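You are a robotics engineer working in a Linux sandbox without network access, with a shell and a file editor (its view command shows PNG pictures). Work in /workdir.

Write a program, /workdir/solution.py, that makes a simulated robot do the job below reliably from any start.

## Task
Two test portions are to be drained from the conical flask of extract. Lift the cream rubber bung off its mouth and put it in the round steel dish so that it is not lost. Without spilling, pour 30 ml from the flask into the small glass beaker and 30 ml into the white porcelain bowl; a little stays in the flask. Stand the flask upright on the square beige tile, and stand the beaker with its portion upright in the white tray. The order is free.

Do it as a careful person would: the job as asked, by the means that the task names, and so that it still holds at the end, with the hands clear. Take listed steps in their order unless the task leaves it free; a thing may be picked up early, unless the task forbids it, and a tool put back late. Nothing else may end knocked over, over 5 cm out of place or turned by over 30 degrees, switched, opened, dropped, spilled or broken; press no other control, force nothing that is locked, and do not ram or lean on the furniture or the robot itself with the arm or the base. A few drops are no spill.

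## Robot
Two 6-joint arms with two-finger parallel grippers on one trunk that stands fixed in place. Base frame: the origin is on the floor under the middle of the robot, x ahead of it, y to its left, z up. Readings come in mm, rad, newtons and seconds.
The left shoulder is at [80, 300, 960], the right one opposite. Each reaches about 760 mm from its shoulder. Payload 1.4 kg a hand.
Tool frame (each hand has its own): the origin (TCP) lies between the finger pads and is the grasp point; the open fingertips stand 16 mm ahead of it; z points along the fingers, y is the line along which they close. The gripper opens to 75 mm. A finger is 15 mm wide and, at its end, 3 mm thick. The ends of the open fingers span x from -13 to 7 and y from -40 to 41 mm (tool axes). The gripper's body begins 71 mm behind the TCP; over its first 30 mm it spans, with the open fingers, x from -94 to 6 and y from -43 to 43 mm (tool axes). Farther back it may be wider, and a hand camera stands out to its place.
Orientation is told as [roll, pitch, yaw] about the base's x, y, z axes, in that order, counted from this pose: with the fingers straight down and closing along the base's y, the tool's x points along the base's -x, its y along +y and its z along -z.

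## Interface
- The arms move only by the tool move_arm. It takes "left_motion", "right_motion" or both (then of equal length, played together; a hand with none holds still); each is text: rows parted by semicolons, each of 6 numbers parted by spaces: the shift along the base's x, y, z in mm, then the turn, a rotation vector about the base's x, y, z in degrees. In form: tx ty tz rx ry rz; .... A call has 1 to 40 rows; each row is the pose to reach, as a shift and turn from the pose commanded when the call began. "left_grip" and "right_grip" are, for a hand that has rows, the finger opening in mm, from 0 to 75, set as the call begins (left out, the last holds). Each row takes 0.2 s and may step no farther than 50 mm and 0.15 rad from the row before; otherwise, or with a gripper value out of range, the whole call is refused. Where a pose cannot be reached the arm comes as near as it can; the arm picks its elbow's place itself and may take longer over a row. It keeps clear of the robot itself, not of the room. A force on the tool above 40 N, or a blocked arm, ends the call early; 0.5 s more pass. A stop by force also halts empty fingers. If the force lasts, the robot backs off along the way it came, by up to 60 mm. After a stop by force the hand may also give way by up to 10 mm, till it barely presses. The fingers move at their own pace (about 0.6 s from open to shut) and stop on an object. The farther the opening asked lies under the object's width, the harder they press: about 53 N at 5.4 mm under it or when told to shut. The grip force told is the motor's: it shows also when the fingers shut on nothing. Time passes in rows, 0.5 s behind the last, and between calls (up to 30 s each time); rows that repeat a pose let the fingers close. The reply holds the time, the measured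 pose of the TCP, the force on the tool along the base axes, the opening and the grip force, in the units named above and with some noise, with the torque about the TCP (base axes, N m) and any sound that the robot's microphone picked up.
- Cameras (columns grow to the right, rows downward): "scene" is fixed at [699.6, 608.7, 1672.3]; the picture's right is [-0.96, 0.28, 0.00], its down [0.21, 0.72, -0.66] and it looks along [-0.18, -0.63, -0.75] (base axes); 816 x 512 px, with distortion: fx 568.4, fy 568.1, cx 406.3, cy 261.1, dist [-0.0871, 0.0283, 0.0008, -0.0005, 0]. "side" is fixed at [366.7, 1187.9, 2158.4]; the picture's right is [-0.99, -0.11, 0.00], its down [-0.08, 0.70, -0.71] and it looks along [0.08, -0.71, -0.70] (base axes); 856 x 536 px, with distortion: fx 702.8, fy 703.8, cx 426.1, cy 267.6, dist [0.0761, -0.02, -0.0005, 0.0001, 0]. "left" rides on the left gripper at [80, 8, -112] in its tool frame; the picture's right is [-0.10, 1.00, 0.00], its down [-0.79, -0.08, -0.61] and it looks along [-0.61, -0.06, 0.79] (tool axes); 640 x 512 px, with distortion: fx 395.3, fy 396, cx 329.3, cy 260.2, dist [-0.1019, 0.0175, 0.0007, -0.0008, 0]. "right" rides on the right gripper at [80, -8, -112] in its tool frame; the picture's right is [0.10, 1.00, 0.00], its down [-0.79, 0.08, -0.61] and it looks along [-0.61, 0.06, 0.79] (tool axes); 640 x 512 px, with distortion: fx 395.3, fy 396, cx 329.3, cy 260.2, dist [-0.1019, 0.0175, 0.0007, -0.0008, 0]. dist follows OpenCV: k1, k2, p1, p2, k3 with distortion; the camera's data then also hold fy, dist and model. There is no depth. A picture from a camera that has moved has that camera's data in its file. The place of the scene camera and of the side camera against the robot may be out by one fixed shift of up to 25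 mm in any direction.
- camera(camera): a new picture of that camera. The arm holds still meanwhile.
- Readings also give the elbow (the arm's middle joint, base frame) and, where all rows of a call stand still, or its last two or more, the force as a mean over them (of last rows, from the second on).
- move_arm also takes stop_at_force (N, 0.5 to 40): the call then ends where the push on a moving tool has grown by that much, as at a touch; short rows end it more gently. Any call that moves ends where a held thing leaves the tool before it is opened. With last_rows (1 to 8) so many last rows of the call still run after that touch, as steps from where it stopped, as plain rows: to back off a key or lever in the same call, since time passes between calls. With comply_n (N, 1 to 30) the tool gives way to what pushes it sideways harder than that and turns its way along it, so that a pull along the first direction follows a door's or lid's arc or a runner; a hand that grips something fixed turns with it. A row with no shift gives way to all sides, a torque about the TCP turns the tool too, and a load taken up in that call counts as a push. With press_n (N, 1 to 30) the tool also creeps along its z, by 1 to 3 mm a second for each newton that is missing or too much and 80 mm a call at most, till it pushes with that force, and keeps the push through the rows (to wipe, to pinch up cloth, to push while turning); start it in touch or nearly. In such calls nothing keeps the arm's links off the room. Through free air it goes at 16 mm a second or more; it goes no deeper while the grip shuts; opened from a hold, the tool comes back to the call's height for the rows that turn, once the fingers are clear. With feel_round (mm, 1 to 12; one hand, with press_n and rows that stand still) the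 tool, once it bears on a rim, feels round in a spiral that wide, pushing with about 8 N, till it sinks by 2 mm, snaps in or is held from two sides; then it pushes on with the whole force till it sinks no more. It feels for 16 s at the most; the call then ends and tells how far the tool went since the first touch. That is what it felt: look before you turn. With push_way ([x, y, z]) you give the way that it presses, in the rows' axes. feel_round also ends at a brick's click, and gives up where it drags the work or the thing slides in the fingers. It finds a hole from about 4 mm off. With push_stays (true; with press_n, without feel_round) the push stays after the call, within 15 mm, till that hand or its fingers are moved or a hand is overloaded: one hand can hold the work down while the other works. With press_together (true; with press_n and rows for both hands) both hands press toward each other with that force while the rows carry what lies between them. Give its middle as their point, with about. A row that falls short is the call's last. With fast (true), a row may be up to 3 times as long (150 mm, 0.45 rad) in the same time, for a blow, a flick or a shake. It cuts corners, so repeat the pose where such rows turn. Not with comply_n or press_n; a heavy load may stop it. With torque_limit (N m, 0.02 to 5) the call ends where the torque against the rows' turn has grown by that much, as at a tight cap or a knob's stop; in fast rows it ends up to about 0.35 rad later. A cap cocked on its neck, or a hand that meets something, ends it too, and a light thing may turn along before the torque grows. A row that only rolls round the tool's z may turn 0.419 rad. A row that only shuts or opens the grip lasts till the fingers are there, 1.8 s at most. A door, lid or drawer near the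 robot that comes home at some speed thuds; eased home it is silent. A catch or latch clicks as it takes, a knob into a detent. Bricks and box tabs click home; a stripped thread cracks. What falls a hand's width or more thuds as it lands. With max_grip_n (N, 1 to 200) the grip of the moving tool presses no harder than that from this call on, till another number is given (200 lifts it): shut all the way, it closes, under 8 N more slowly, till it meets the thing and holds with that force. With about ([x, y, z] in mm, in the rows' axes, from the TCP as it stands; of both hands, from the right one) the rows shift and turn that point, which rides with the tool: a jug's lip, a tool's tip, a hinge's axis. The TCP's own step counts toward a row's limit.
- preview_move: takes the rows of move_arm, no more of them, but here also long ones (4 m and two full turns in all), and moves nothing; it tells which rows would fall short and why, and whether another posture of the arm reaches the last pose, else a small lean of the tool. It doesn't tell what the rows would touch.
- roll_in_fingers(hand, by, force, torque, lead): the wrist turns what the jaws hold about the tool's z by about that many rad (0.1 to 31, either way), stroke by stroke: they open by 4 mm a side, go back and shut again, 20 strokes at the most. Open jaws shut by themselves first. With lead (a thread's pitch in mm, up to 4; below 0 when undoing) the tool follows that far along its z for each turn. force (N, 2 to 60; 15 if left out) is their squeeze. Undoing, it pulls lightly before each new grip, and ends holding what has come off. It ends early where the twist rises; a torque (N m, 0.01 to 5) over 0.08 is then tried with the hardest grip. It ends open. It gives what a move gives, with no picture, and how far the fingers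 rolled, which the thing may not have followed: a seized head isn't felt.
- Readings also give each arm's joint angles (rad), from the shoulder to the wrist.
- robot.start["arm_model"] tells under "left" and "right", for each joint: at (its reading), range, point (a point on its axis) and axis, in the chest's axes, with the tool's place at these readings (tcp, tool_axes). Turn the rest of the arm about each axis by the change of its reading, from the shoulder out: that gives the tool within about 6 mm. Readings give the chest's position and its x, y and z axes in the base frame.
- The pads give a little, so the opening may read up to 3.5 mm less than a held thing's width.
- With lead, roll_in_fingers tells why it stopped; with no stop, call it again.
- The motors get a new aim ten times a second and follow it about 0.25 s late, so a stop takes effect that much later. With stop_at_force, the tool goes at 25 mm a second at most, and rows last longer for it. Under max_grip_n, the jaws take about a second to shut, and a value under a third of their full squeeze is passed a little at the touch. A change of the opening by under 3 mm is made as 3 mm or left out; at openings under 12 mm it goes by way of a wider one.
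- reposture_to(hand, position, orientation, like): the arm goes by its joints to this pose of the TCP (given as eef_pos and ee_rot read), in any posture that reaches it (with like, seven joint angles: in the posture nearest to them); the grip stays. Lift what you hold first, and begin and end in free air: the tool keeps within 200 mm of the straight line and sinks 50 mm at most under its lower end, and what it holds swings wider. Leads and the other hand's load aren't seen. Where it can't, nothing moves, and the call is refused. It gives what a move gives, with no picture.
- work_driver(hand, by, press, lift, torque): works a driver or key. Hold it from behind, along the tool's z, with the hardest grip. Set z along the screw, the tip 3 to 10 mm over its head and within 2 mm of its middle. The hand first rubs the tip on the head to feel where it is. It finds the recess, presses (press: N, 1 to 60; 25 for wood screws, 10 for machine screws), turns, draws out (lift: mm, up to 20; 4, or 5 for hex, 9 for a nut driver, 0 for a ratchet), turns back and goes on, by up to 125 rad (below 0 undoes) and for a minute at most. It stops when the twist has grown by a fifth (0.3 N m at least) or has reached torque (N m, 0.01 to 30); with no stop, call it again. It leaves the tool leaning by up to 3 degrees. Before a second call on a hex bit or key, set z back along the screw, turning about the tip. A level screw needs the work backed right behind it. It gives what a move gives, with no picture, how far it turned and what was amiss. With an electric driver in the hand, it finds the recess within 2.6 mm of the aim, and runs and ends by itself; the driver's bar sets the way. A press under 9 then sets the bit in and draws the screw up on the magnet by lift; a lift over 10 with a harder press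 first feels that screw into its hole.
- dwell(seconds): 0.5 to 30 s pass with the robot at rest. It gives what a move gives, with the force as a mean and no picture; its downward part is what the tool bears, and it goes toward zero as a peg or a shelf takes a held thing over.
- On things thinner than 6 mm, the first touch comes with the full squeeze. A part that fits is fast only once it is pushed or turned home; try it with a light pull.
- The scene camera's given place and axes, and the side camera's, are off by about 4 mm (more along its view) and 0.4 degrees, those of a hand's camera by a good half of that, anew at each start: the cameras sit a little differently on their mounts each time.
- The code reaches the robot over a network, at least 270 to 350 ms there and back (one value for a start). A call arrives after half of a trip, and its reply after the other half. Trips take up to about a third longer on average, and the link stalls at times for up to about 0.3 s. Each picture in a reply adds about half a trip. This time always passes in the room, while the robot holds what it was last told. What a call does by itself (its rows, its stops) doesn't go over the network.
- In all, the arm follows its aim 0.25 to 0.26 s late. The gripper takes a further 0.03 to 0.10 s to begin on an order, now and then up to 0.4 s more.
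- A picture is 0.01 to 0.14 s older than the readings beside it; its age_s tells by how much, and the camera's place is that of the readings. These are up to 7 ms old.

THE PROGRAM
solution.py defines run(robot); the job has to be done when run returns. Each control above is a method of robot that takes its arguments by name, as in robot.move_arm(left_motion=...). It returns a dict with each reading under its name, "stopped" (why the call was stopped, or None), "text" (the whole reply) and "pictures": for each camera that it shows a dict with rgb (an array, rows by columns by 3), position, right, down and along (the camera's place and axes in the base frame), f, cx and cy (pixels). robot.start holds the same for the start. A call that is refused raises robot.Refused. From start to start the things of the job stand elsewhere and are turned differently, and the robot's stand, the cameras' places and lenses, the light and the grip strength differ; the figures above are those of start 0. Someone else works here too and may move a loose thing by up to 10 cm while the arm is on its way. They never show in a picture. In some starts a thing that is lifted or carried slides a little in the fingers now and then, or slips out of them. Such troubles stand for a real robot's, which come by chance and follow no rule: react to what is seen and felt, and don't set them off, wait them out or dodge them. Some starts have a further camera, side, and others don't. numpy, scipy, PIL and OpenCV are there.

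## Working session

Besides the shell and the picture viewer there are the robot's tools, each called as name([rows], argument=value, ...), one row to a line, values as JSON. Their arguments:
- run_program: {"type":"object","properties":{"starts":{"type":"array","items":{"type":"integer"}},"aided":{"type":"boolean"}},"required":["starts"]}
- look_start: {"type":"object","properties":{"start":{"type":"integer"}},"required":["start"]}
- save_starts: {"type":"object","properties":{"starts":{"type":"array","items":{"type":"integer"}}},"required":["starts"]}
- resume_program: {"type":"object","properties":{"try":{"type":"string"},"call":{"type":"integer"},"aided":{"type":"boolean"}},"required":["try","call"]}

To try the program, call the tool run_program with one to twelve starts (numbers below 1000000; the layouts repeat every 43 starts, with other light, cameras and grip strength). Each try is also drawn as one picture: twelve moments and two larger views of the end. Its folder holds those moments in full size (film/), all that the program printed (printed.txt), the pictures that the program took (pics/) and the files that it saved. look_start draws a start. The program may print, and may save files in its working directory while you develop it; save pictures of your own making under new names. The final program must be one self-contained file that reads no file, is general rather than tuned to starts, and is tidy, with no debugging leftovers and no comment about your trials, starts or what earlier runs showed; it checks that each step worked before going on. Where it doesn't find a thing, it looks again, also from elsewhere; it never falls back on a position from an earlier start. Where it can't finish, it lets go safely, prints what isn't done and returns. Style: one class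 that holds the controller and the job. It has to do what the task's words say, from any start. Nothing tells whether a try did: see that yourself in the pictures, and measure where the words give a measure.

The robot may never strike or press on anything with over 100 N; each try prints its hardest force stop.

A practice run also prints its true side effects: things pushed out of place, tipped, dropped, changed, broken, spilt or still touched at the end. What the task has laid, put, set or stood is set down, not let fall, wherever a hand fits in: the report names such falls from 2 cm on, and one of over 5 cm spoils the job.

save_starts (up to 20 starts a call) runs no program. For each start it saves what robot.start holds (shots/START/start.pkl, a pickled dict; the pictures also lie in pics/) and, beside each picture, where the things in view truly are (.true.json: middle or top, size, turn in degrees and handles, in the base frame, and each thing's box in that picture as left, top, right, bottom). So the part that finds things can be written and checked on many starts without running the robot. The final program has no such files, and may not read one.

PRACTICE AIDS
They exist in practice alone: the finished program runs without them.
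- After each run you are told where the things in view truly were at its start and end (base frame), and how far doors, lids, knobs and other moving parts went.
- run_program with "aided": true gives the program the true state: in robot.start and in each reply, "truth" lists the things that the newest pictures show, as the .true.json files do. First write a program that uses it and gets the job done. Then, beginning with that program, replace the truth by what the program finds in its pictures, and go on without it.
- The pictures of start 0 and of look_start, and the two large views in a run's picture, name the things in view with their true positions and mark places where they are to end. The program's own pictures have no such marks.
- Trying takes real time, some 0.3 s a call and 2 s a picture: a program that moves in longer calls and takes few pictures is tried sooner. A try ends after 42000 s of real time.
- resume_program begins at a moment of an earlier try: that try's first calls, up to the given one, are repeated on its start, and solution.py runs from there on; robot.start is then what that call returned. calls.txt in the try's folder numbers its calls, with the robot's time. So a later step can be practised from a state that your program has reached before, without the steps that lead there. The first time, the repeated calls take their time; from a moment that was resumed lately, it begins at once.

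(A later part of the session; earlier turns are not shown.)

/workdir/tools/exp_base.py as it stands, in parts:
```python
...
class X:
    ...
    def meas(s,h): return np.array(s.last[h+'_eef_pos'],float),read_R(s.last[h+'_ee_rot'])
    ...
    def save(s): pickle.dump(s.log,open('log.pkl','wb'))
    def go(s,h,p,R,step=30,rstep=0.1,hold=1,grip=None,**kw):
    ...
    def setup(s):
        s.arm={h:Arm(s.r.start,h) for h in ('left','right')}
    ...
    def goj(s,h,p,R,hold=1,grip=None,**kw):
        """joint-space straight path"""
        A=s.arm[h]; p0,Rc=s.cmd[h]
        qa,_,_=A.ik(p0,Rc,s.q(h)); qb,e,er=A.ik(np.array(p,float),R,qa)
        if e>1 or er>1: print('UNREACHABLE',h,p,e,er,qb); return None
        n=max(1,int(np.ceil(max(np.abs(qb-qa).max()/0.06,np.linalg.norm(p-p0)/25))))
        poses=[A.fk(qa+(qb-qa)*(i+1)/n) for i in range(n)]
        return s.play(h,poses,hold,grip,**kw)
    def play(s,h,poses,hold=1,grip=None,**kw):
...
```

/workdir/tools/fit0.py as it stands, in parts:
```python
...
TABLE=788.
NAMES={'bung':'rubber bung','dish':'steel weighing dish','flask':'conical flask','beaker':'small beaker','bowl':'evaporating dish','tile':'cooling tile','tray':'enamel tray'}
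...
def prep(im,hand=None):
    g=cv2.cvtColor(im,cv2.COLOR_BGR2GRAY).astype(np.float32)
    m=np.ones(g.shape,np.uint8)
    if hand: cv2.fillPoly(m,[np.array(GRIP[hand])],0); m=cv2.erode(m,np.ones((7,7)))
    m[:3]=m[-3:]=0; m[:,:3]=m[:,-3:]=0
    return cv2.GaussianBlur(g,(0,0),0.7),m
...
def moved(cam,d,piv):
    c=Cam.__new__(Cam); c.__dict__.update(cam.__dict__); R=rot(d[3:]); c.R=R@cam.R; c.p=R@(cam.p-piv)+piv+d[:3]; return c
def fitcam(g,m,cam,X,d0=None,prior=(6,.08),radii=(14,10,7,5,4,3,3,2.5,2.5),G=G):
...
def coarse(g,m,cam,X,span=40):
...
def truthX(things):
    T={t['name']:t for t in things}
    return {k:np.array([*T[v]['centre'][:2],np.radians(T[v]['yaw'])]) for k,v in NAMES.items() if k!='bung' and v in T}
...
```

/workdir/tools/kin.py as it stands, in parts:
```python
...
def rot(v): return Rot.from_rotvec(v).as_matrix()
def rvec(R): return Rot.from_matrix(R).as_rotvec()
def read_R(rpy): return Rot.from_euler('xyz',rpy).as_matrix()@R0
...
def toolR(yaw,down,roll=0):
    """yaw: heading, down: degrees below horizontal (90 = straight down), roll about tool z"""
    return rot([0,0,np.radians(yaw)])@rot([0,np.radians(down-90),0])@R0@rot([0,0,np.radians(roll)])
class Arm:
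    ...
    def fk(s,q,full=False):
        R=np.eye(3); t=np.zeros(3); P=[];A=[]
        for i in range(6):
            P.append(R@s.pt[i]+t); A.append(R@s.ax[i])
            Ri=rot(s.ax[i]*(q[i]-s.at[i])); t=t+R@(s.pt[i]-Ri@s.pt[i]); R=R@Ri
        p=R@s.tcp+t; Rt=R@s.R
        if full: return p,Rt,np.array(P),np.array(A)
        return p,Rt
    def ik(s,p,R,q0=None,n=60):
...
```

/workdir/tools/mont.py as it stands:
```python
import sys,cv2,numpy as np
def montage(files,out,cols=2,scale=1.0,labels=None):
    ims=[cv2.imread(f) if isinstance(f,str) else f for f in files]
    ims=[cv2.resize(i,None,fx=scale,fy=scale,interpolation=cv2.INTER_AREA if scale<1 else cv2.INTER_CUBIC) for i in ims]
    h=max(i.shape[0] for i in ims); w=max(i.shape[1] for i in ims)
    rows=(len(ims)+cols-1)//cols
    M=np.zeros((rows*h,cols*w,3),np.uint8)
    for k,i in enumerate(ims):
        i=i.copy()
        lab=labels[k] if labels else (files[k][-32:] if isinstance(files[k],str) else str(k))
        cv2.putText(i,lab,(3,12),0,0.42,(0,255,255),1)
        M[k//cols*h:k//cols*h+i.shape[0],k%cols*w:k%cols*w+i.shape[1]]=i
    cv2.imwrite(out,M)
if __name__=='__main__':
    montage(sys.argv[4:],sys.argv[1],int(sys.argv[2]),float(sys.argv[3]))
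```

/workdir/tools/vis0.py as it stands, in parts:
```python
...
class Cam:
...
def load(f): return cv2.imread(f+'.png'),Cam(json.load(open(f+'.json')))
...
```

View /workdir/view/m1.png

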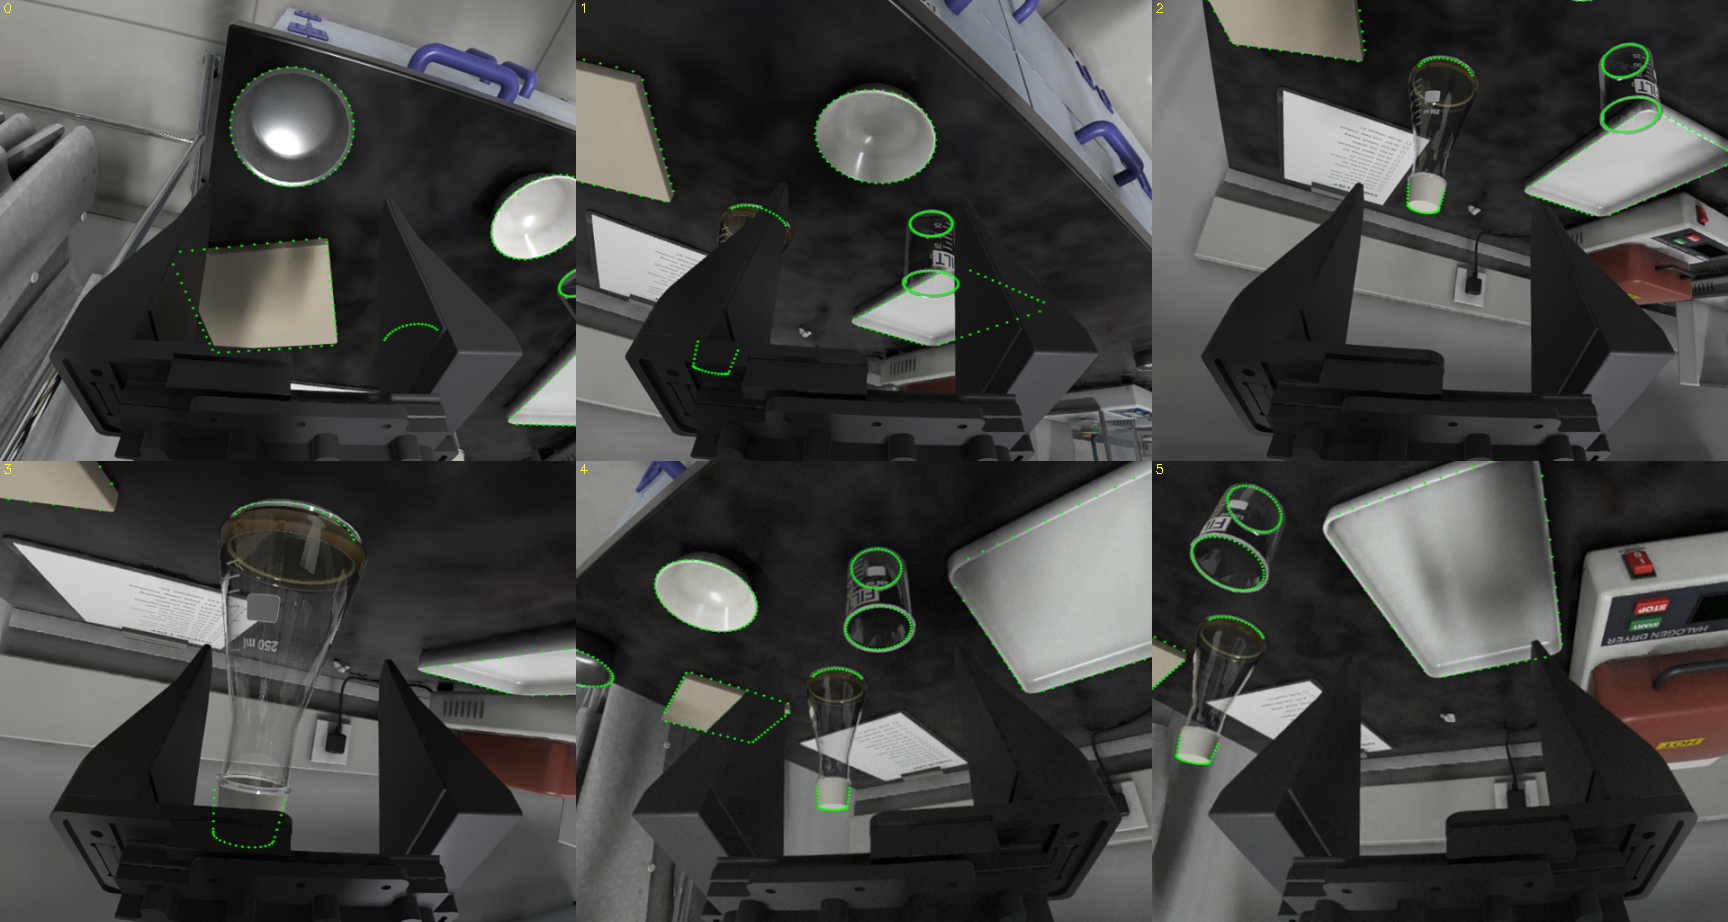

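```bash
cd /workdir/tools; python3 - <<'E'
from fit0 import *
np.set_printoptions(suppress=True,linewidth=200)
st=pickle.load(open('../shots/0/start.pkl','rb'))
A={h:Arm(st,h) for h in ('left','right')}
L=pickle.load(open('../runs/004_start0/log.pkl','rb'))
prev={}
for tag,r,cmd in L:
    if tag!='move': continue
    for h in A:
        q=np.array(r[h+'_joint angles'])[[0,1,3,4,5,6]]
        if h in prev and np.abs(q-prev[h]).max()<.01: continue
        p,R=A[h].fk(q); qc,e,er=A[h].ik(*cmd[h],q)
        print(h[0],'fk err',(p-r[h+'_eef_pos']).round(1),np.degrees(rvec(R@read_R(r[h+'_ee_rot']).T)).round(2),'dir',np.degrees(q-prev.get(h,q)).round().astype(int),'lag',np.degrees(qc-q).round(2))
        prev[h]=q
for f,h,d in pickle.load(open('/tmp/d004.pkl','rb')):
    im,cam=load(f); c=moved(cam,d,cam.p)
    s=1 if h=='left' else -1
    Rc=Rot.from_matrix(np.array([[-.10*s,1,0],[-.79,-.08*s,-.61],[-.61,-.06*s,.79]]).T).as_matrix(); pc=np.array([80,8*s,-112])
    Rt=cam.R@Rc.T; pt=cam.p-Rt@pc; Rt2=c.R@Rc.T; pt2=c.p-Rt2@pc
    print(h[0],'tcp',pt.round(),'err base',(pt2-pt).round(1),'tool',((pt2-pt)@Rt).round(1),np.degrees(rvec(Rt.T@Rt2)).round(2))
E
```

```text
l fk err [-0.3  0.3  0. ] [ 0.02  0.02 -0.01] dir [0 0 0 0 0 0] lag [ 0.01  0.03 -0.04 -0.01 -0.02  0.01]
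r fk err [ 0.2  0.1 -0.1] [-0.05  0.01  0.04] dir [0 0 0 0 0 0] lag [ 0.17 -0.84 -0.09 -0.05 -0.02  0.11]
l fk err [ 0.  -0.3  0.3] [-0.04  0.02 -0.03] dir [  0 -13  -7   2   0   0] lag [-0.11 -0.61 -0.4   0.13 -0.02  0.18]
r fk err [ 0.1  0.3 -0.3] [-0.02  0.07 -0.  ] dir [  5  35 -42  25   0   1] lag [ 0.27  0.44 -0.01 -0.11  0.1   0.06]
r fk err [0.3 0.2 0.3] [ 0.08 -0.1  -0.04] dir [  0 -27  53 -44   0   0] lag [ 0.2  -0.93  0.66 -0.53  0.22  0.03]
r fk err [-0.3 -0.3 -0.6] [-0.05  0.12  0.  ] dir [  0 -15  27 -26   1   0] lag [ 0.17 -0.73  0.53 -0.71  0.12  0.21]
r fk err [-0.   0.   0.3] [ 0.05 -0.03 -0.07] dir [ 24  27 -50  37   0   0] lag [ 0.27  0.82 -0.61  0.4  -0.18 -0.23]
r fk err [-0.1  0.6  0.6] [ 0.05 -0.03  0.02] dir [  0  -4  24 -34   0   0] lag [-0.02 -0.79  0.6  -0.78 -0.19 -0.2 ]
r fk err [-0.1 -0.2  0. ] [-0.04 -0.01 -0.  ] dir [  0  -8  25 -31   0   0] lag [ 0.15 -0.59  0.38 -0.81  0.14 -0.1 ]
r fk err [-0.1  0.4 -0.1] [-0.01  0.   -0.  ] dir [ -9  12 -69  71   0   0] lag [-0.3   0.35 -0.19  0.24 -0.12 -0.13]
r fk err [-0.2  0.6 -0.4] [-0.05  0.12  0.1 ] dir [  0   3  18 -31   0   0] lag [-0.2   0.77 -0.15 -0.31  0.14 -0.01]
r fk err [ 0.2 -0.7  0.1] [-0.05 -0.06 -0.06] dir [  0   0  20 -31   0   0] lag [ 0.05 -0.78  0.57 -0.96  0.24 -0.05]
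r fk err [0.  0.2 0.4] [-0.04 -0.07 -0.02] dir [  0  22 -36  20   0   0] lag [-0.21  1.16 -1.25  1.02 -0.18  0.13]
r fk err [-0.  -0.3 -0.7] [-0.05  0.12 -0.12] dir [  0 -18  29 -28   0   0] lag [-0.12 -0.83  0.39 -0.87 -0.06 -0.2 ]
r fk err [0.1 0.4 0.4] [-0.06 -0.01  0.04] dir [  0 -31   8  41   0   0] lag [-0.02 -0.32 -0.08  0.92  0.03  0.12]
r fk err [0.1 0.3 0.1] [-0.08  0.01  0.07] dir [-21   4  -5  31  -1  -1] lag [-0.4   0.59 -0.5   0.51 -0.31 -0.12]
l fk err [-0.2  0.2  0.1] [0.04 0.   0.04] dir [ 24  19 -20  -5   0   1] lag [ 0.25  0.47 -0.12 -0.27  0.25  0.14]
l fk err [0.4 0.7 0.5] [-0.02 -0.09  0.09] dir [  0   1  21 -38   0   0] lag [ 0.23  0.59  0.57 -0.55  0.23 -0.02]
l fk err [-0.2  0.2 -0.3] [ 0.01 -0.05 -0.02] dir [  0  -7  30 -39   1   0] lag [ 0.05 -0.88  0.59 -0.88 -0.11 -0.06]
l fk err [-0.   0.4 -0.1] [0.08 0.04 0.13] dir [  0 -13 -10  41   0   0] lag [ 0.12 -0.66 -0.62  0.46  0.1   0.05]
l fk err [ 0.1  0.2 -0.2] [ 0.09  0.07 -0.01] dir [-18  34 -74  53   0   0] lag [-0.18  0.49  0.02  0.13 -0.01  0.19]
r tcp [ 483. -263.  941.] err base [-0.6 -2.7  1.5] tool [ 0.7 -2.6 -1.5] [ 1.33  1.62 -4.69]
r tcp [ 457. -264.  900.] err base [-2.1 -2.7 -1.1] tool [ 2.5 -2.5  0.3] [ 1.18  1.89 -4.65]
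r tcp [ 432. -265.  889.] err base [-1.3 -3.  -3.2] tool [ 3.  -2.9  1.8] [ 0.92  1.94 -4.74]
r tcp [458. -73. 930.] err base [-0.1 -7.3  0.8] tool [ 3.  -6.3 -2. ] [ 1.86  1.74 -4.93]
r tcp [474. -63. 869.] err base [-0.7 -7.3 -2.9] tool [ 5.  -6.1  0.1] [ 1.64  1.84 -5.16]
r tcp [459. -71. 858.] err base [ 0.4 -7.7 -5.6] tool [ 6.4 -7.   1.1] [ 1.29  1.88 -5.11]
r tcp [ 530. -120. 1043.] err base [-2.5 -2.8 -0.5] tool [ 3.  -1.8 -1.5] [ 1.41  2.01 -5.07]
r tcp [ 586. -100.  967.] err base [-3.  -2.9 -4.8] tool [ 6.1 -1.7  0.7] [ 1.27  1.96 -5.06]
r tcp [606. -93. 913.] err base [-2.1 -3.4 -7.7] tool [ 8.1 -2.5  1.6] [ 1.03  2.11 -4.98]
r tcp [669. -71. 881.] err base [-1.6  0.3 -6.7] tool [6.1 0.9 3.1] [ 1.45  2.24 -4.73]
r tcp [652. -77. 955.] err base [ -2.9  -3.4 -11.3] tool [12.  -2.3  0.4] [ 1.11  2.07 -4.65]
r tcp [ 495. -135. 1052.] err base [-2.9 -5.  -3.5] tool [ 5.5 -3.7 -1.2] [ 1.71  2.05 -4.56]
l tcp [493. 107. 972.] err base [-0.4 10.9 -2.8] tool [5.4 9.9 0.5] [1.32 2.84 0.6 ]
l tcp [543.  85. 898.] err base [-0.5 10.9 -7.3] tool [8.4 9.9 2.4] [1.23 2.95 0.69]
l tcp [524.  92. 870.] err base [  0.5   9.9 -11.8] tool [11.8  9.3  3.5] [0.98 2.91 0.76]
l tcp [461. 120. 933.] err base [-0.9 10.  -6.6] tool [7.9 8.8 2. ] [1.17 2.94 0.69]
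l tcp [ 566.  239. 1005.] err base [-4.7  6.1 -7.1] tool [7.8 5.6 4.1] [1.79 2.53 0.62]
```

```bash
cd /workdir; cat > tools/exp2.py <<'E'
class Y(X):
    def init(s):
        s.setup(); s.corr={h:(np.zeros(3),np.eye(3)) for h in s.arm}; s.seen=set()
        s.X=truthX(s.r.start['truth']); s.mount={}
        for h in s.arm:
            c=Cam(s.r.start['pictures'][h]); p,R=s.meas(h); s.mount[h]=((c.p-p)@R,R.T@c.R)
    def true(s,h):
        p,R=s.meas(h); cp,cR=s.corr[h]; return p+R@cp,R@cR
    def see(s,h,names=None,mask=True):
        r=s.cam(h); pic=r['pictures'][h]; cam=Cam(pic); im=pic['rgb'][...,::-1].copy()
        p,R=s.meas(h); pt,Rt=s.true(h); cam.p=pt+Rt@s.mount[h][0]; cam.R=Rt@s.mount[h][1]
        g,m=prep(im,h); X={k:v for k,v in s.X.items() if names is None or k in names}
        d=coarse(g,m,cam,X) if h not in s.seen else None
        d,obs,res=fitcam(g,m,cam,X,d,prior=(6,.08) if d is not None else (2,.008))
        s.seen.add(h); c=moved(cam,d,cam.p); Rt=c.R@s.mount[h][1].T; pt=c.p-Rt@s.mount[h][0]
        s.corr[h]=((pt-p)@R,R.T@Rt); print('see',h,s.corr[h][0].round(1),np.degrees(rvec(s.corr[h][1])).round(2),len(res),np.median(np.abs(res)).round(2))
        s.log.append(('corr',h,s.corr[h]))
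    def rd(s,h,p,R):
        cp,cR=s.corr[h]; R=R@cR.T; return np.array(p,float)-R@cp,R
    def to(s,h,p,R,n=2,lin=False,**kw):
        p,R=s.rd(h,p,R)
        r=(s.go(h,p,R,step=10,rstep=.05,**kw) if lin else s.goj(h,p,R,**kw))
        for i in range(n):
            pm,Rm=s.meas(h)
            if np.linalg.norm(p-pm)<1.5: break
            pc,Rc=s.cmd[h]; s.go(h,pc+(p-pm),R@Rm.T@Rc)
        return r
    def lk(s,h,target,dist,elev,off=20,daz=0,names=None):
        b=np.array([60,300 if h=='left' else -300]); t=np.array(target,float)
        az=np.degrees(np.arctan2(*(t[:2]-b)[::-1]))+daz
        R=toolR(az,elev+off); v=toolR(az,elev)[:,2]
        s.to(h,t-dist*v-R@s.mount[h][0],R,n=0); s.see(h,names)
    def head(s,h,t): return np.degrees(np.arctan2(t[1]-(300 if h=='left' else -300),t[0]-60))
    def grip(s,h,w,**kw):
        return s.play(h,[s.cmd[h]],hold=4,grip=w,**kw)
    def truth(s):
        r=s.cam('scene'); print([(t['name'],t['centre'],t.get('tilt')) for t in r['truth'] if t['name'] in NAMES.values()])
E
cat > /tmp/e1.py <<'E'
def run(robot):
    x=Y(robot); x.init(); h='right'
    F,B,W,S=[np.r_[x.X[k][:2],TABLE] for k in ('flask','beaker','bowl','dish')]; Z=np.array([0,0,1.])
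    x.goj('right',[430,-300,1000],toolR(0,70))
    x.goj('left',[430,300,1000],toolR(0,70))
    x.lk(h,W,260,50)
    x.lk(h,F+70*Z,300,25)
    R=toolR(x.head(h,F),22); g=F+152*Z
    x.to(h,g-50*R[:,2],R); x.see(h)
    x.to(h,g-3*R[:,2],R,lin=True); x.cam(h)
    x.grip(h,0,max_grip_n=20); x.cam(h)
    x.to(h,g+40*Z,R,lin=True,n=0); x.cam(h); x.truth()
    R=toolR(x.head(h,S),60)
    x.to(h,S+130*Z,R); x.see(h,['dish','tile','bowl'])
    x.to(h,S+28*Z,R,lin=True); x.cam(h)
    x.grip(h,52); x.cam(h)
    x.to(h,S+130*Z,R,lin=True,n=0); x.cam(h); x.truth()
    del x.X['dish']
    x.grip(h,75,max_grip_n=200)
    x.lk(h,F+70*Z,300,25,names=['tile','tray','beaker'])
    R=toolR(x.head(h,F),18); g=F+117*Z
    x.to(h,g-55*R[:,2],R); x.cam(h)
    x.to(h,g-2*R[:,2],R,lin=True); x.cam(h)
    x.grip(h,0); x.cam(h); x.truth()
    x.to(h,g+100*Z,R,lin=True,n=0); x.cam(h); x.truth()
    x.lk('left',B+20*Z,320,40,names=['tile','tray','beaker','bowl'])
    x.save()
E
cat > tools/mk.sh <<'E'
cd /workdir; cat tools/kin.py tools/vis0.py tools/fit0.py tools/exp_base.py tools/exp2.py $1 | grep -v '^from kin\|^from vis0' > solution.py
E
sh tools/mk.sh /tmp/e1.py; cp /tmp/e1.py tools/e_grasp.py
```

```text
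(no output)
```

run_program(starts=[0], aided=true)

```text
start 0: the program ran to its end; ended at 74 s after 46 calls; force stops 0; side effects: flask is still touched; picture: runs/005_start0/film.png
truly, at the start (base frame, mm): rubber bung middle [719.0, -63.0, 939.0], turned -20.0 degrees; steel weighing dish middle [492.0, -269.0, 805.0], turned 89.0 degrees; conical flask middle [720.0, -63.0, 857.0], turned -20.0 degrees; small beaker middle [580.0, 75.0, 824.0], turned -83.0 degrees; evaporating dish middle [509.0, -52.0, 805.0], turned -70.0 degrees; cooling tile middle [693.0, -253.0, 794.0], turned -158.0 degrees; enamel tray middle [714.0, 233.0, 799.0], turned -174.0 degrees; moisture analyser power switch middle [676.0, 390.0, 833.0], turned to -0.0 degrees (shut 0.0, open 24.0); moisture analyser stop key middle [697.0, 395.0, 865.0], slid to -0.0 (shut 0.0, open 3.0); moisture analyser start key middle [720.0, 395.0, 865.0], slid to -0.0 (shut 0.0, open 3.0); weighing left drawer middle [625.0, 327.0, 576.0], slid to 0.0 (shut 0.0, open 360.0)
truly, at the end (base frame, mm): rubber bung middle [480.0, -271.0, 812.0], turned -39.0 degrees; steel weighing dish middle [491.0, -268.0, 805.0], turned 90.0 degrees; conical flask middle [712.0, -60.0, 920.0], turned -20.0 degrees; small beaker middle [580.0, 75.0, 824.0], turned -83.0 degrees; evaporating dish middle [509.0, -52.0, 805.0], turned -70.0 degrees; cooling tile middle [693.0, -253.0, 794.0], turned -158.0 degrees; enamel tray middle [714.0, 233.0, 799.0], turned -174.0 degrees; clipboard middle [1000.0, -120.0, 797.0], turned -86.0 degrees; moisture analyser power switch middle [676.0, 390.0, 833.0], turned to -0.0 degrees (shut 0.0, open 24.0); moisture analyser stop key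 middle [697.0, 395.0, 865.0], slid to -0.0 (shut 0.0, open 3.0); field soil clod middle [1001.0, 150.0, 797.0], turned 0.0 degrees; moisture analyser start key middle [720.0, 395.0, 865.0], slid to -0.0 (shut 0.0, open 3.0); weighing right drawer middle [625.0, -68.0, 576.0], slid to 0.0 (shut 0.0, open 360.0)
truly, parts that move: moisture analyser power switch turns from 0 (shut) to 24 (open) degrees: -0 at the start, -0 to -0 on the way, -0 at the end; moisture analyser stop key slides from 0 (shut) to 3 (open) mm: -0 at the start, -0 to -0 on the way, -0 at the end; moisture analyser start key slides from 0 (shut) to 3 (open) mm: -0 at the start, -0 to -0 on the way, -0 at the end; weighing left drawer slides from 0 (shut) to 360 (open) mm: 0 at the start, 0 to 0 on the way, 0 at the end; weighing right drawer slides from 0 (shut) to 360 (open) mm: 0 at the start, 0 to 0 on the way, 0 at the end
flask', [720.0, -63.0, 857.0], 0), ('small beaker', [580.0, 75.0, 824.0], 0), ('evaporating dish', [509.0, -52.0, 805.0], 0), ('cooling tile', [693.0, -253.0, 794.0], 0), ('enamel tray', [714.0, 233.0, 799.0], 0)]
go right t 49.9 cmd [ 489.5 -269.2  921.7] err [-0.9 -0.  -6.5] [0.05 0.77 0.12] q [0.054, 0.271, 0.0, 1.845, 0.429, 1.538, 0.056] F [-0.7, 1.0, -1.9] w 74.4 0.1 None []
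go right t 52.5 cmd [ 586.7 -102.7  965.1] err [-1.1 -2.6  3.3] [ 0.01 -0.05 -0.07] q [0.344, 0.534, 0.0, 1.398, 0.337, 1.553, 0.073] F [0.3, 0.4, 0.1] w 74.4 0.0 None []
see right [ 4.4 -8.9 -8.5] [ 1.7   2.67 -4.83] 79 0.27
go right t 56.8 cmd [676.6 -69.4 924.8] err [ 0.1 -0.6  9. ] [ 0.06 -0.32 -0.01] q [0.344, 0.798, 0.0, 1.449, -0.415, 1.543, 0.084] F [-1.0, 0.5, 2.2] w 74.4 0.1 None []
go right t 58.0 cmd [676.5 -68.7 915.8] err [ 0.8 -0.3  8.6] [ 0.12 -0.64  0.1 ] q [0.346, 0.817, 0.0, 1.454, -0.438, 1.543, 0.084] F [0.4, -0.1, 2.1] w 74.4 0.1 None []
go right t 60.8 cmd [724.1 -52.3 908.4] err [-0.8 -1.1  7.5] [ 0.15 -0.61 -0.08] q [0.344, 1.03, 0.0, 1.091, -0.295, 1.543, 0.084] F [-6.9, -1.9, 0.7] w 74.4 0.0 None []
go right t 62.1 cmd [724.8 -51.2 900.9] err [-0.5 -0.6  6.5] [ 0.14 -0.65 -0.08] q [0.346, 1.051, 0.0, 1.077, -0.291, 1.545, 0.086] F [-12.1, -4.0, 0.8] w 74.4 0.1 None []
go right t 64.8 cmd [724.8 -51.2 900.9] err [ 0.5 -0.7  7. ] [ 0.09 -0.76 -0.13] q [0.346, 1.052, 0.0, 1.07, -0.288, 1.546, 0.084] F [-4.0, -1.4, 1.1] w 36.3 52.8 None []
[('rubber bung', [480.0, -271.0, 812.0], 29), ('steel weighing dish', [491.0, -268.0, 805.0], 0), ('conical flask', [718.0, -58.0, 858.0], 1), ('small beaker', [580.0, 75.0, 824.0], 0), ('evaporating dish', [509.0, -52.0, 805.0], 0), ('cooling tile', [693.0, -253.0, 794.0], 0), ('enamel tray', [714.0, 233.0, 799.0], 0)]
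go right t 69.1 cmd [ 725.8  -51.7 1007.8] err [ -3.7  -1.3 -35.5] [-1.43  4.17 -0.1 ] q [0.346, 1.007, 0.0, 0.829, 0.077, 1.545, 0.087] F [9.1, 3.9, -2.6] w 36.3 52.7 None []
[('rubber bung', [480.0, -271.0, 812.0], 29), ('steel weighing dish', [491.0, -268.0, 805.0], 0), ('conical flask', [712.0, -60.0, 920.0], 5), ('small beaker', [580.0, 75.0, 824.0], 0), ('evaporating dish', [509.0, -52.0, 805.0], 0), ('cooling tile', [693.0, -253.0, 794.0], 0), ('enamel tray', [714.0, 233.0, 799.0], 0)]
go left t 72.8 cmd [465.7 114.5 956.4] err [-0.3  1.4  5.5] [-0.51 -0.55  0.05] q [0.428, 0.342, 0.0, 1.539, 0.724, 1.578, 0.019] F [-2.5, 2.7, 0.4] w 75.1 0.1 None []
see left [5.3 9.  0.5] [1.08 3.04 0.57] 195 0.33
```

```bash
cd /workdir; cut -c1-230 runs/005_start0/printed.txt | head -32;  F=($(ls runs/005_start0/pics/*right.png | grep -v 000_)); python3 tools/mont.py view/m1.png 4 0.7 ${F[@]:2:4} ${F[@]:6:4} ${F[@]:11:4}
```

```text
go right t 1.9 cmd [ 430. -300. 1000.] err [-0.3 -1.3 -5.6] [ 0.    0.98 -0.11] q [-0.003, 0.236, 0.0, 1.499, 1.075, 1.571, -0.002] F [-1.0, -1.5, -3.6] w 75.1 0.0 None []
go left t 4.1 cmd [ 430.  300. 1000.] err [-0.7 -0.3 -6. ] [ 0.11  0.86 -0.25] q [0.002, 0.232, 0.0, 1.504, 1.072, 1.571, -0.003] F [1.1, -1.0, -1.4] w 75.1 0.0 None []
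go right t 7.1 cmd [458.8 -71.  909. ] err [-3.2 -1.5  2.2] [ 0.06  0.23 -0.09] q [0.52, 0.585, 0.0, 1.337, 0.876, 1.574, 0.017] F [-4.8, -3.4, 0.3] w 75.1 0.0 None []
see right [ 3.1 -6.2 -1.7] [ 1.82  1.78 -5.02] 155 0.28
go right t 10.3 cmd [591.2 -94.8 963.8] err [-3.6 -0.4  0.6] [-0.36  0.22  0.33] q [0.356, 0.604, 0.0, 1.271, 0.454, 1.548, 0.087] F [-11.3, -3.1, -2.2] w 75.1 0.0 None []
see right [ 6.6 -2.1  1. ] [ 1.37  1.71 -5.17] 110 0.19
go right t 14.0 cmd [677.1 -76.8 965.4] err [-1.3  3.2 10.3] [ 0.07 -0.58  0.1 ] q [0.339, 0.745, 0.0, 1.292, -0.122, 1.539, 0.086] F [3.7, 1.2, 2.3] w 75.1 0.1 None []
go right t 15.3 cmd [678.5 -80.  955.1] err [-0.3  1.6  8.7] [ 0.13 -0.53  0.25] q [0.328, 0.763, 0.0, 1.299, -0.138, 1.531, 0.086] F [0.6, 0.5, 1.6] w 75.1 0.1 None []
go right t 16.5 cmd [677.5 -78.4 956.6] err [0.5 0.9 7.2] [ 0.02 -0.5   0.09] q [0.332, 0.763, 0.0, 1.299, -0.136, 1.539, 0.086] F [0.4, -0.4, 0.8] w 75.1 0.0 None []
see right [12.1 -3.3  0. ] [ 1.29  1.76 -4.56] 43 0.07
go right t 19.2 cmd [720.6 -60.4 952.8] err [-0.6 -1.1  7.1] [ 0.68 -0.78 -0.38] q [0.335, 0.977, 0.0, 0.944, -0.016, 1.543, 0.084] F [-8.2, -3.8, -1.0] w 75.1 0.0 None []
go right t 20.4 cmd [721.1 -59.2 945.6] err [-0.1 -1.4  6.7] [ 0.58 -0.49 -0.41] q [0.335, 1.002, 0.0, 0.908, 0.021, 1.541, 0.077] F [-5.0, -2.3, 0.9] w 75.1 0.1 None []
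go right t 25.6 cmd [721.1 -59.2 945.6] err [ 1.1 -0.7  6.5] [ 0.14 -0.73 -0.21] q [0.337, 1.009, 0.0, 0.897, 0.023, 1.543, 0.068] F [-9.3, -4.3, -0.5] w 31.4 15.5 None []
go right t 28.3 cmd [723.2 -59.4 991.6] err [-0.7 -0.3  6.7] [-0.03 -0.39  0.26] q [0.335, 1.0, 0.0, 0.737, 0.18, 1.538, 0.073] F [-9.7, -3.5, -1.9] w 31.4 15.7 None []
[('rubber bung', [719.0, -61.0, 985.0], 1), ('steel weighing dish', [492.0, -269.0, 805.0], 0), ('conical flask', [720.0, -63.0, 857.0], 0), ('small beaker', [580.0, 75.0, 824.0], 0), ('evaporating dish', [509.0, -52.0, 805.0], 0)
go right t 33.8 cmd [ 502.3 -266.   924.6] err [ 2.5  2.  -3.8] [0.07 0.2  0.34] q [0.063, 0.358, 0.0, 1.689, 0.541, 1.541, 0.068] F [-1.0, 0.1, -1.1] w 31.4 15.6 None []
go right t 35.1 cmd [ 499.8 -267.9  928.4] err [ 2.   0.9 -4.4] [-0.04  0.64  0.22] q [0.058, 0.346, 0.0, 1.691, 0.557, 1.545, 0.07] F [6.6, -0.3, -0.7] w 31.4 15.9 None []
see right [ 0.1 -0.1  4.5] [ 1.23  4.9  -4.16] 61 0.6
go right t 39.0 cmd [ 489.5 -269.2  819.7] err [0.7 0.9 3.6] [ 0.08 -0.14 -0.13] q [0.056, 0.431, 0.0, 2.04, 0.058, 1.543, 0.063] F [1.6, 0.4, 1.6] w 31.4 15.5 None []
go right t 40.5 cmd [ 488.9 -270.1  816.1] err [0.3 1.5 2.8] [ 0.01 -0.17  0.09] q [0.056, 0.438, 0.0, 2.051, 0.042, 1.543, 0.056] F [0.8, -0.5, 2.6] w 31.4 16.0 None []
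go right t 43.0 cmd [ 488.9 -270.1  816.1] err [0.5 0.6 2.7] [ 0.01 -0.28  0.04] q [0.054, 0.44, 0.0, 2.051, 0.04, 1.541, 0.056] F [-0.8, 0.1, 1.4] w 51.4 0.2 None []
go right t 46.8 cmd [ 489.5 -269.2  921.7] err [-1.   0.1 -7. ] [-0.05  0.72  0.17] q [0.056, 0.271, 0.0, 1.848, 0.426, 1.541, 0.058] F [-0.4, -0.2, -2.0] w 51.4 0.1 None []
[('rubber bung', [480.0, -271.0, 812.0], 29), ('steel weighing dish', [491.0, -268.0, 805.0], 0), ('conical flask', [720.0, -63.0, 857.0], 0), ('small beaker', [580.0, 75.0, 824.0], 0), ('evaporating dish', [509.0, -52.0, 805.0], 
go right t 49.9 cmd [ 489.5 -269.2  921.7] err [-0.9 -0.  -6.5] [0.05 0.77 0.12] q [0.054, 0.271, 0.0, 1.845, 0.429, 1.538, 0.056] F [-0.7, 1.0, -1.9] w 74.4 0.1 None []
go right t 52.5 cmd [ 586.7 -102.7  965.1] err [-1.1 -2.6  3.3] [ 0.01 -0.05 -0.07] q [0.344, 0.534, 0.0, 1.398, 0.337, 1.553, 0.073] F [0.3, 0.4, 0.1] w 74.4 0.0 None []
see right [ 4.4 -8.9 -8.5] [ 1.7   2.67 -4.83] 79 0.27
go right t 56.8 cmd [676.6 -69.4 924.8] err [ 0.1 -0.6  9. ] [ 0.06 -0.32 -0.01] q [0.344, 0.798, 0.0, 1.449, -0.415, 1.543, 0.084] F [-1.0, 0.5, 2.2] w 74.4 0.1 None []
go right t 58.0 cmd [676.5 -68.7 915.8] err [ 0.8 -0.3  8.6] [ 0.12 -0.64  0.1 ] q [0.346, 0.817, 0.0, 1.454, -0.438, 1.543, 0.084] F [0.4, -0.1, 2.1] w 74.4 0.1 None []
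go right t 60.8 cmd [724.1 -52.3 908.4] err [-0.8 -1.1  7.5] [ 0.15 -0.61 -0.08] q [0.344, 1.03, 0.0, 1.091, -0.295, 1.543, 0.084] F [-6.9, -1.9, 0.7] w 74.4 0.0 None []
go right t 62.1 cmd [724.8 -51.2 900.9] err [-0.5 -0.6  6.5] [ 0.14 -0.65 -0.08] q [0.346, 1.051, 0.0, 1.077, -0.291, 1.545, 0.086] F [-12.1, -4.0, 0.8] w 74.4 0.1 None []
go right t 64.8 cmd [724.8 -51.2 900.9] err [ 0.5 -0.7  7. ] [ 0.09 -0.76 -0.13] q [0.346, 1.052, 0.0, 1.07, -0.288, 1.546, 0.084] F [-4.0, -1.4, 1.1] w 36.3 52.8 None []
[('rubber bung', [480.0, -271.0, 812.0], 29), ('steel weighing dish', [491.0, -268.0, 805.0], 0), ('conical flask', [718.0, -58.0, 858.0], 1), ('small beaker', [580.0, 75.0, 824.0], 0), ('evaporating dish', [509.0, -52.0, 805.0], 
```

View /workdir/view/m1.png

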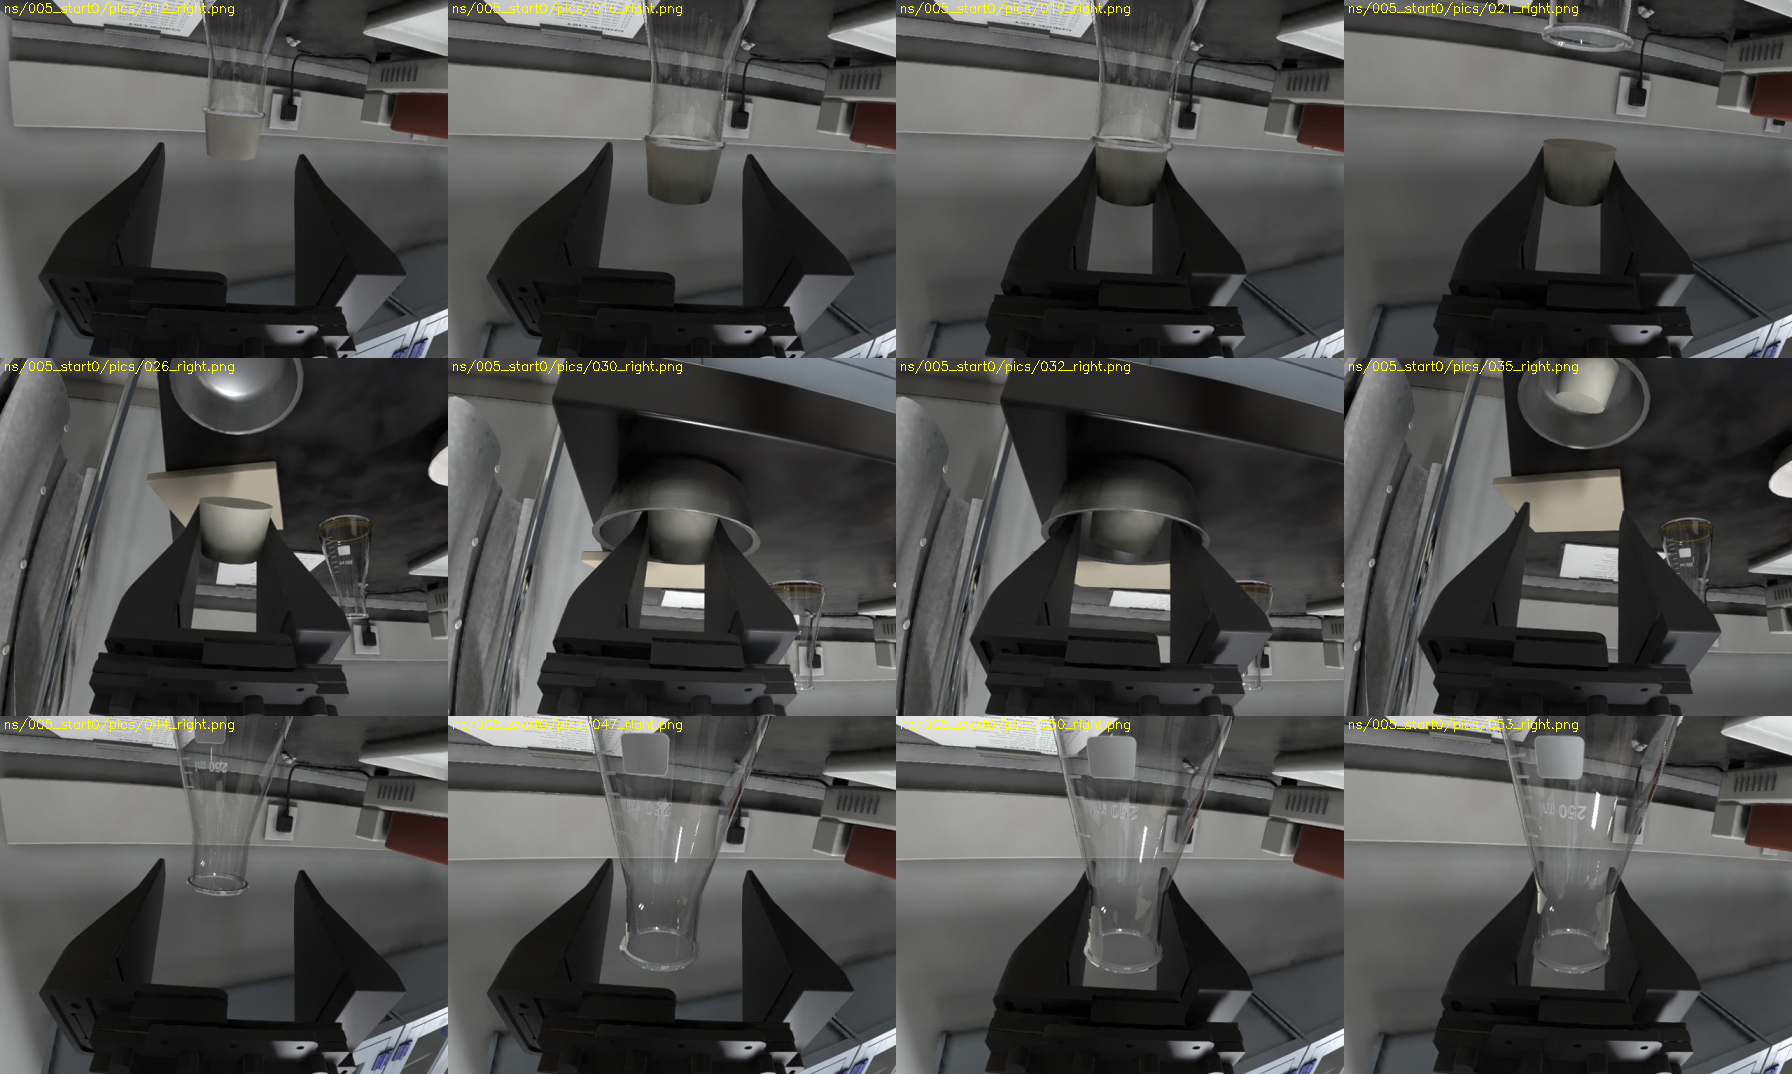

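```bash
cd /workdir/tools; python3 - <<'E'
from fit0 import *
np.set_printoptions(suppress=True,linewidth=200)
st=pickle.load(open('../shots/0/start.pkl','rb'))
A={h:Arm(st,h) for h in ('left','right')}
L=pickle.load(open('../runs/004_start0/log.pkl','rb'))
Q=[];last=None
for tag,r,cmd in L:
    if tag=='move': last=r
    else: h=tag[4:]; Q.append(np.array(last[h+'_joint angles'])[[0,1,3,4,5,6]])
D=pickle.load(open('/tmp/d004.pkl','rb'))
def tau(a,q):
    p,R,P,Ax=a.fk(q,True); ms=[(1.2,(P[1]+P[2])/2,1),(1.0,(P[2]+P[3])/2,2),(0.4,P[4],3),(0.4,P[5],4),(0.6,(P[5]+p)/2,5)]
    return np.array([sum(np.cross(c-P[j],[0,0,-m*9.81e-3])@Ax[j] for m,c,k in ms if k>=j) for j in range(6)])
for h in A:
    a=A[h]; rows=[(q,load(f)[1],d) for q,(f,hh,d) in zip(Q,D) if hh==h and f[-9:-6] not in ('028','031')]
    def res(x):
        out=[]
        for q,cam,d in rows:
            p,R=a.fk(q); p2,R2=a.fk(q+x[:6]+np.r_[0,x[6:9],0,0]*tau(a,q)); c=moved(cam,d,cam.p)
            Rc=R2@R.T@cam.R@rot(x[12:15]); pc=p2+R2@(R.T@(cam.p-p)+x[9:12])
            out.append(np.r_[pc-c.p,np.degrees(rvec(Rc@c.R.T))/.15])
        return np.r_[np.concatenate(out),x[:6]/.04,x[6:9]/.01,x[9:12]/1.5,x[12:]/.003]
    s=least_squares(res,np.zeros(15)); print(h,np.degrees(s.x[:9]).round(2),s.x[9:12].round(1),np.degrees(s.x[12:]).round(2)); print(s.fun[:-15].reshape(-1,6).round(1))
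E
```

```text
left [-1.31  1.85 -1.46  2.46 -2.01 -1.78 -0.04 -0.    0.32] [-1.   1.8 -1.4] [ 0.   -0.   -0.06]
[[-1.1 -1.2 -2.4 -1.7 -0.2  0.1]
 [-0.4 -0.4 -1.  -0.2 -0.7  0. ]
 [ 0.1 -0.1  1.2  1.4  0.  -0.9]
 [ 0.1 -1.5  0.3 -0.4  0.1 -0.2]
 [-0.5  2.7  1.5  1.5  0.9  1.4]]
right [ 0.26  1.22 -1.47  1.68  1.53 -4.56 -0.03  0.1   0.23] [-1.4  1.9 -1.9] [-0.02  0.02 -0.07]
[[-1.6 -1.4 -0.8 -1.1 -0.4  1.5]
 [-0.4 -1.5  0.7 -2.1 -0.7  1.2]
 [-1.4 -0.8  1.8 -3.  -0.1 -0.7]
 [-0.4  1.6 -1.7  2.2  1.7  0.9]
 [-0.4  2.1  0.4  1.9  1.5 -0.5]
 [-1.3  3.3  1.6  0.6  1.1 -1.2]
 [ 0.1 -1.8 -2.7  1.2 -0.4 -0.7]
 [ 0.4 -1.3  0.3  0.6  0.3 -1.1]
 [-0.4 -0.2  1.3  0.2 -0.6 -1.9]
 [ 2.  -0.8 -0.5 -0.   0.6  3.4]]
```

```bash
cd /workdir; cat > tools/exp3.py <<'E'
class Z_(Y):
    def resume(s,run,start=0,off=None):
        st=pickle.load(open('/workdir/shots/%d/start.pkl'%start,'rb')); s.arm={h:Arm(st,h) for h in ('left','right')}
        L=[l for l in pickle.load(open('/workdir/runs/%s/log.pkl'%run,'rb')) if l[0]!='corr']
        for l in L: s.last={**s.last,**l[1]}
        s.cmd=L[-1][2]
        s.X=truthX(json.load(open('/workdir/shots/%d/pics/000_scene.true.json'%start))['things'])
        s.off={'right':np.radians([0.26,1.22,-1.47,2.0,1.53,-4.56]),'left':np.radians([-1.31,1.85,-1.46,2.8,-2.01,-1.78])}
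        s.mount={}
        for h in s.arm:
            c=Cam(st['pictures'][h]); p=np.array(st[h+'_eef_pos']); R=read_R(st[h+'_ee_rot']); s.mount[h]=((c.p-p)@R,R.T@c.R)
    def qc(s,h): return s.arm[h].ik(*s.cmd[h],s.q(h))[0]
    def path(s,h,poses,hold=1,**kw):
        A=s.arm[h]; lag=s.qc(h)-s.q(h); q=s.q(h)+s.off[h]; out=[]
        for p,R in poses:
            q,e,er=A.ik(p,R,q)
            if e>1 or er>.5: print('far',e,er,q)
            out.append(A.fk(np.clip(q-s.off[h]+lag,A.rng[:,0]+.01,A.rng[:,1]-.01)))
        r=s.play(h,out,hold,**kw); print('   dq',np.degrees(s.q(h)+s.off[h]-q).round(2),'lag',np.degrees(s.qc(h)-s.q(h)).round(2)); return r
    def tru(s,h): return s.arm[h].fk(s.q(h)+s.off[h])
    def line(s,h,p,R,step=10,rstep=.04,**kw):
        p0,R1=s.tru(h); dr=rvec(R@R1.T); n=max(1,int(np.ceil(max(np.linalg.norm(p-p0)/step,np.linalg.norm(dr)/rstep))))
        return s.path(h,[(p0+(p-p0)*(i+1)/n,rot(dr*(i+1)/n)@R1) for i in range(n)],**kw)
    def lk2(s,h,t,dist,elev,off=20,daz=0):
        az=s.head(h,t)+daz; R=toolR(az,elev+off); v=toolR(az,elev)[:,2]
        s.line(h,t-dist*v-R@s.mount[h][0],R,step=20,rstep=.08); return s.cam(h)
def pourpose(lip,head,d,th,mouth=26):
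    hd=np.array([np.cos(np.radians(head)),np.sin(np.radians(head)),0]); left=np.array([-hd[1],hd[0],0])
    Rf=rot([0,0,np.radians(d*np.sin(np.radians(min(th,90))))])@rot(-hd*np.radians(th))
    return lip-Rf@(np.array([0,0,mouth])+17*left),Rf@toolR(head,d)
E
cat > /tmp/e1.py <<'E'
def run(robot):
    x=Z_(robot); x.resume('005_start0'); h='right'
    F,B,W,S=[np.r_[x.X[k][:2],TABLE] for k in ('flask','beaker','bowl','dish')]; Z=np.array([0,0,1.])
    x.lk2('left',B+25*Z,290,25,off=22)
    hd=x.head(h,B)-3; left=np.array([-np.sin(np.radians(hd)),np.cos(np.radians(hd)),0])
    x.line(h,*pourpose(B+230*Z-left*40,hd,18,0)); x.cam(h)
    x.path(h,[pourpose(B+(230-t*1.6)*Z-left*(40-t/2),hd,18,t) for t in range(2,61,2)]); x.cam(h); x.cam('left'); x.truth()
    for th in (66,72,76,79,82,84,86,88,90,92):
        x.line(h,*pourpose(B+max(92,134-(th-60)*3.5)*Z-left*10,hd,18,th),step=4,rstep=.01,hold=4); print(th); r=x.cam(h); r=x.cam('left')
        print([(t['name'],t['centre'],t.get('tilt')) for t in r['truth'] if 'flask' in t['name']])
    x.cam('scene');x.cam('side')
    x.save()
E
cat > tools/mk.sh <<'E'
cd /workdir; cat tools/kin.py tools/vis0.py tools/fit0.py tools/exp_base.py tools/exp2.py tools/exp3.py $1 | grep -v '^from kin\|^from vis0' > solution.py
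E
sh tools/mk.sh /tmp/e1.py; tail -3 runs/005_start0/calls.txt
```

```text
44 70.0 s camera
45 72.8 s move_arm
46 73.2 s camera
```

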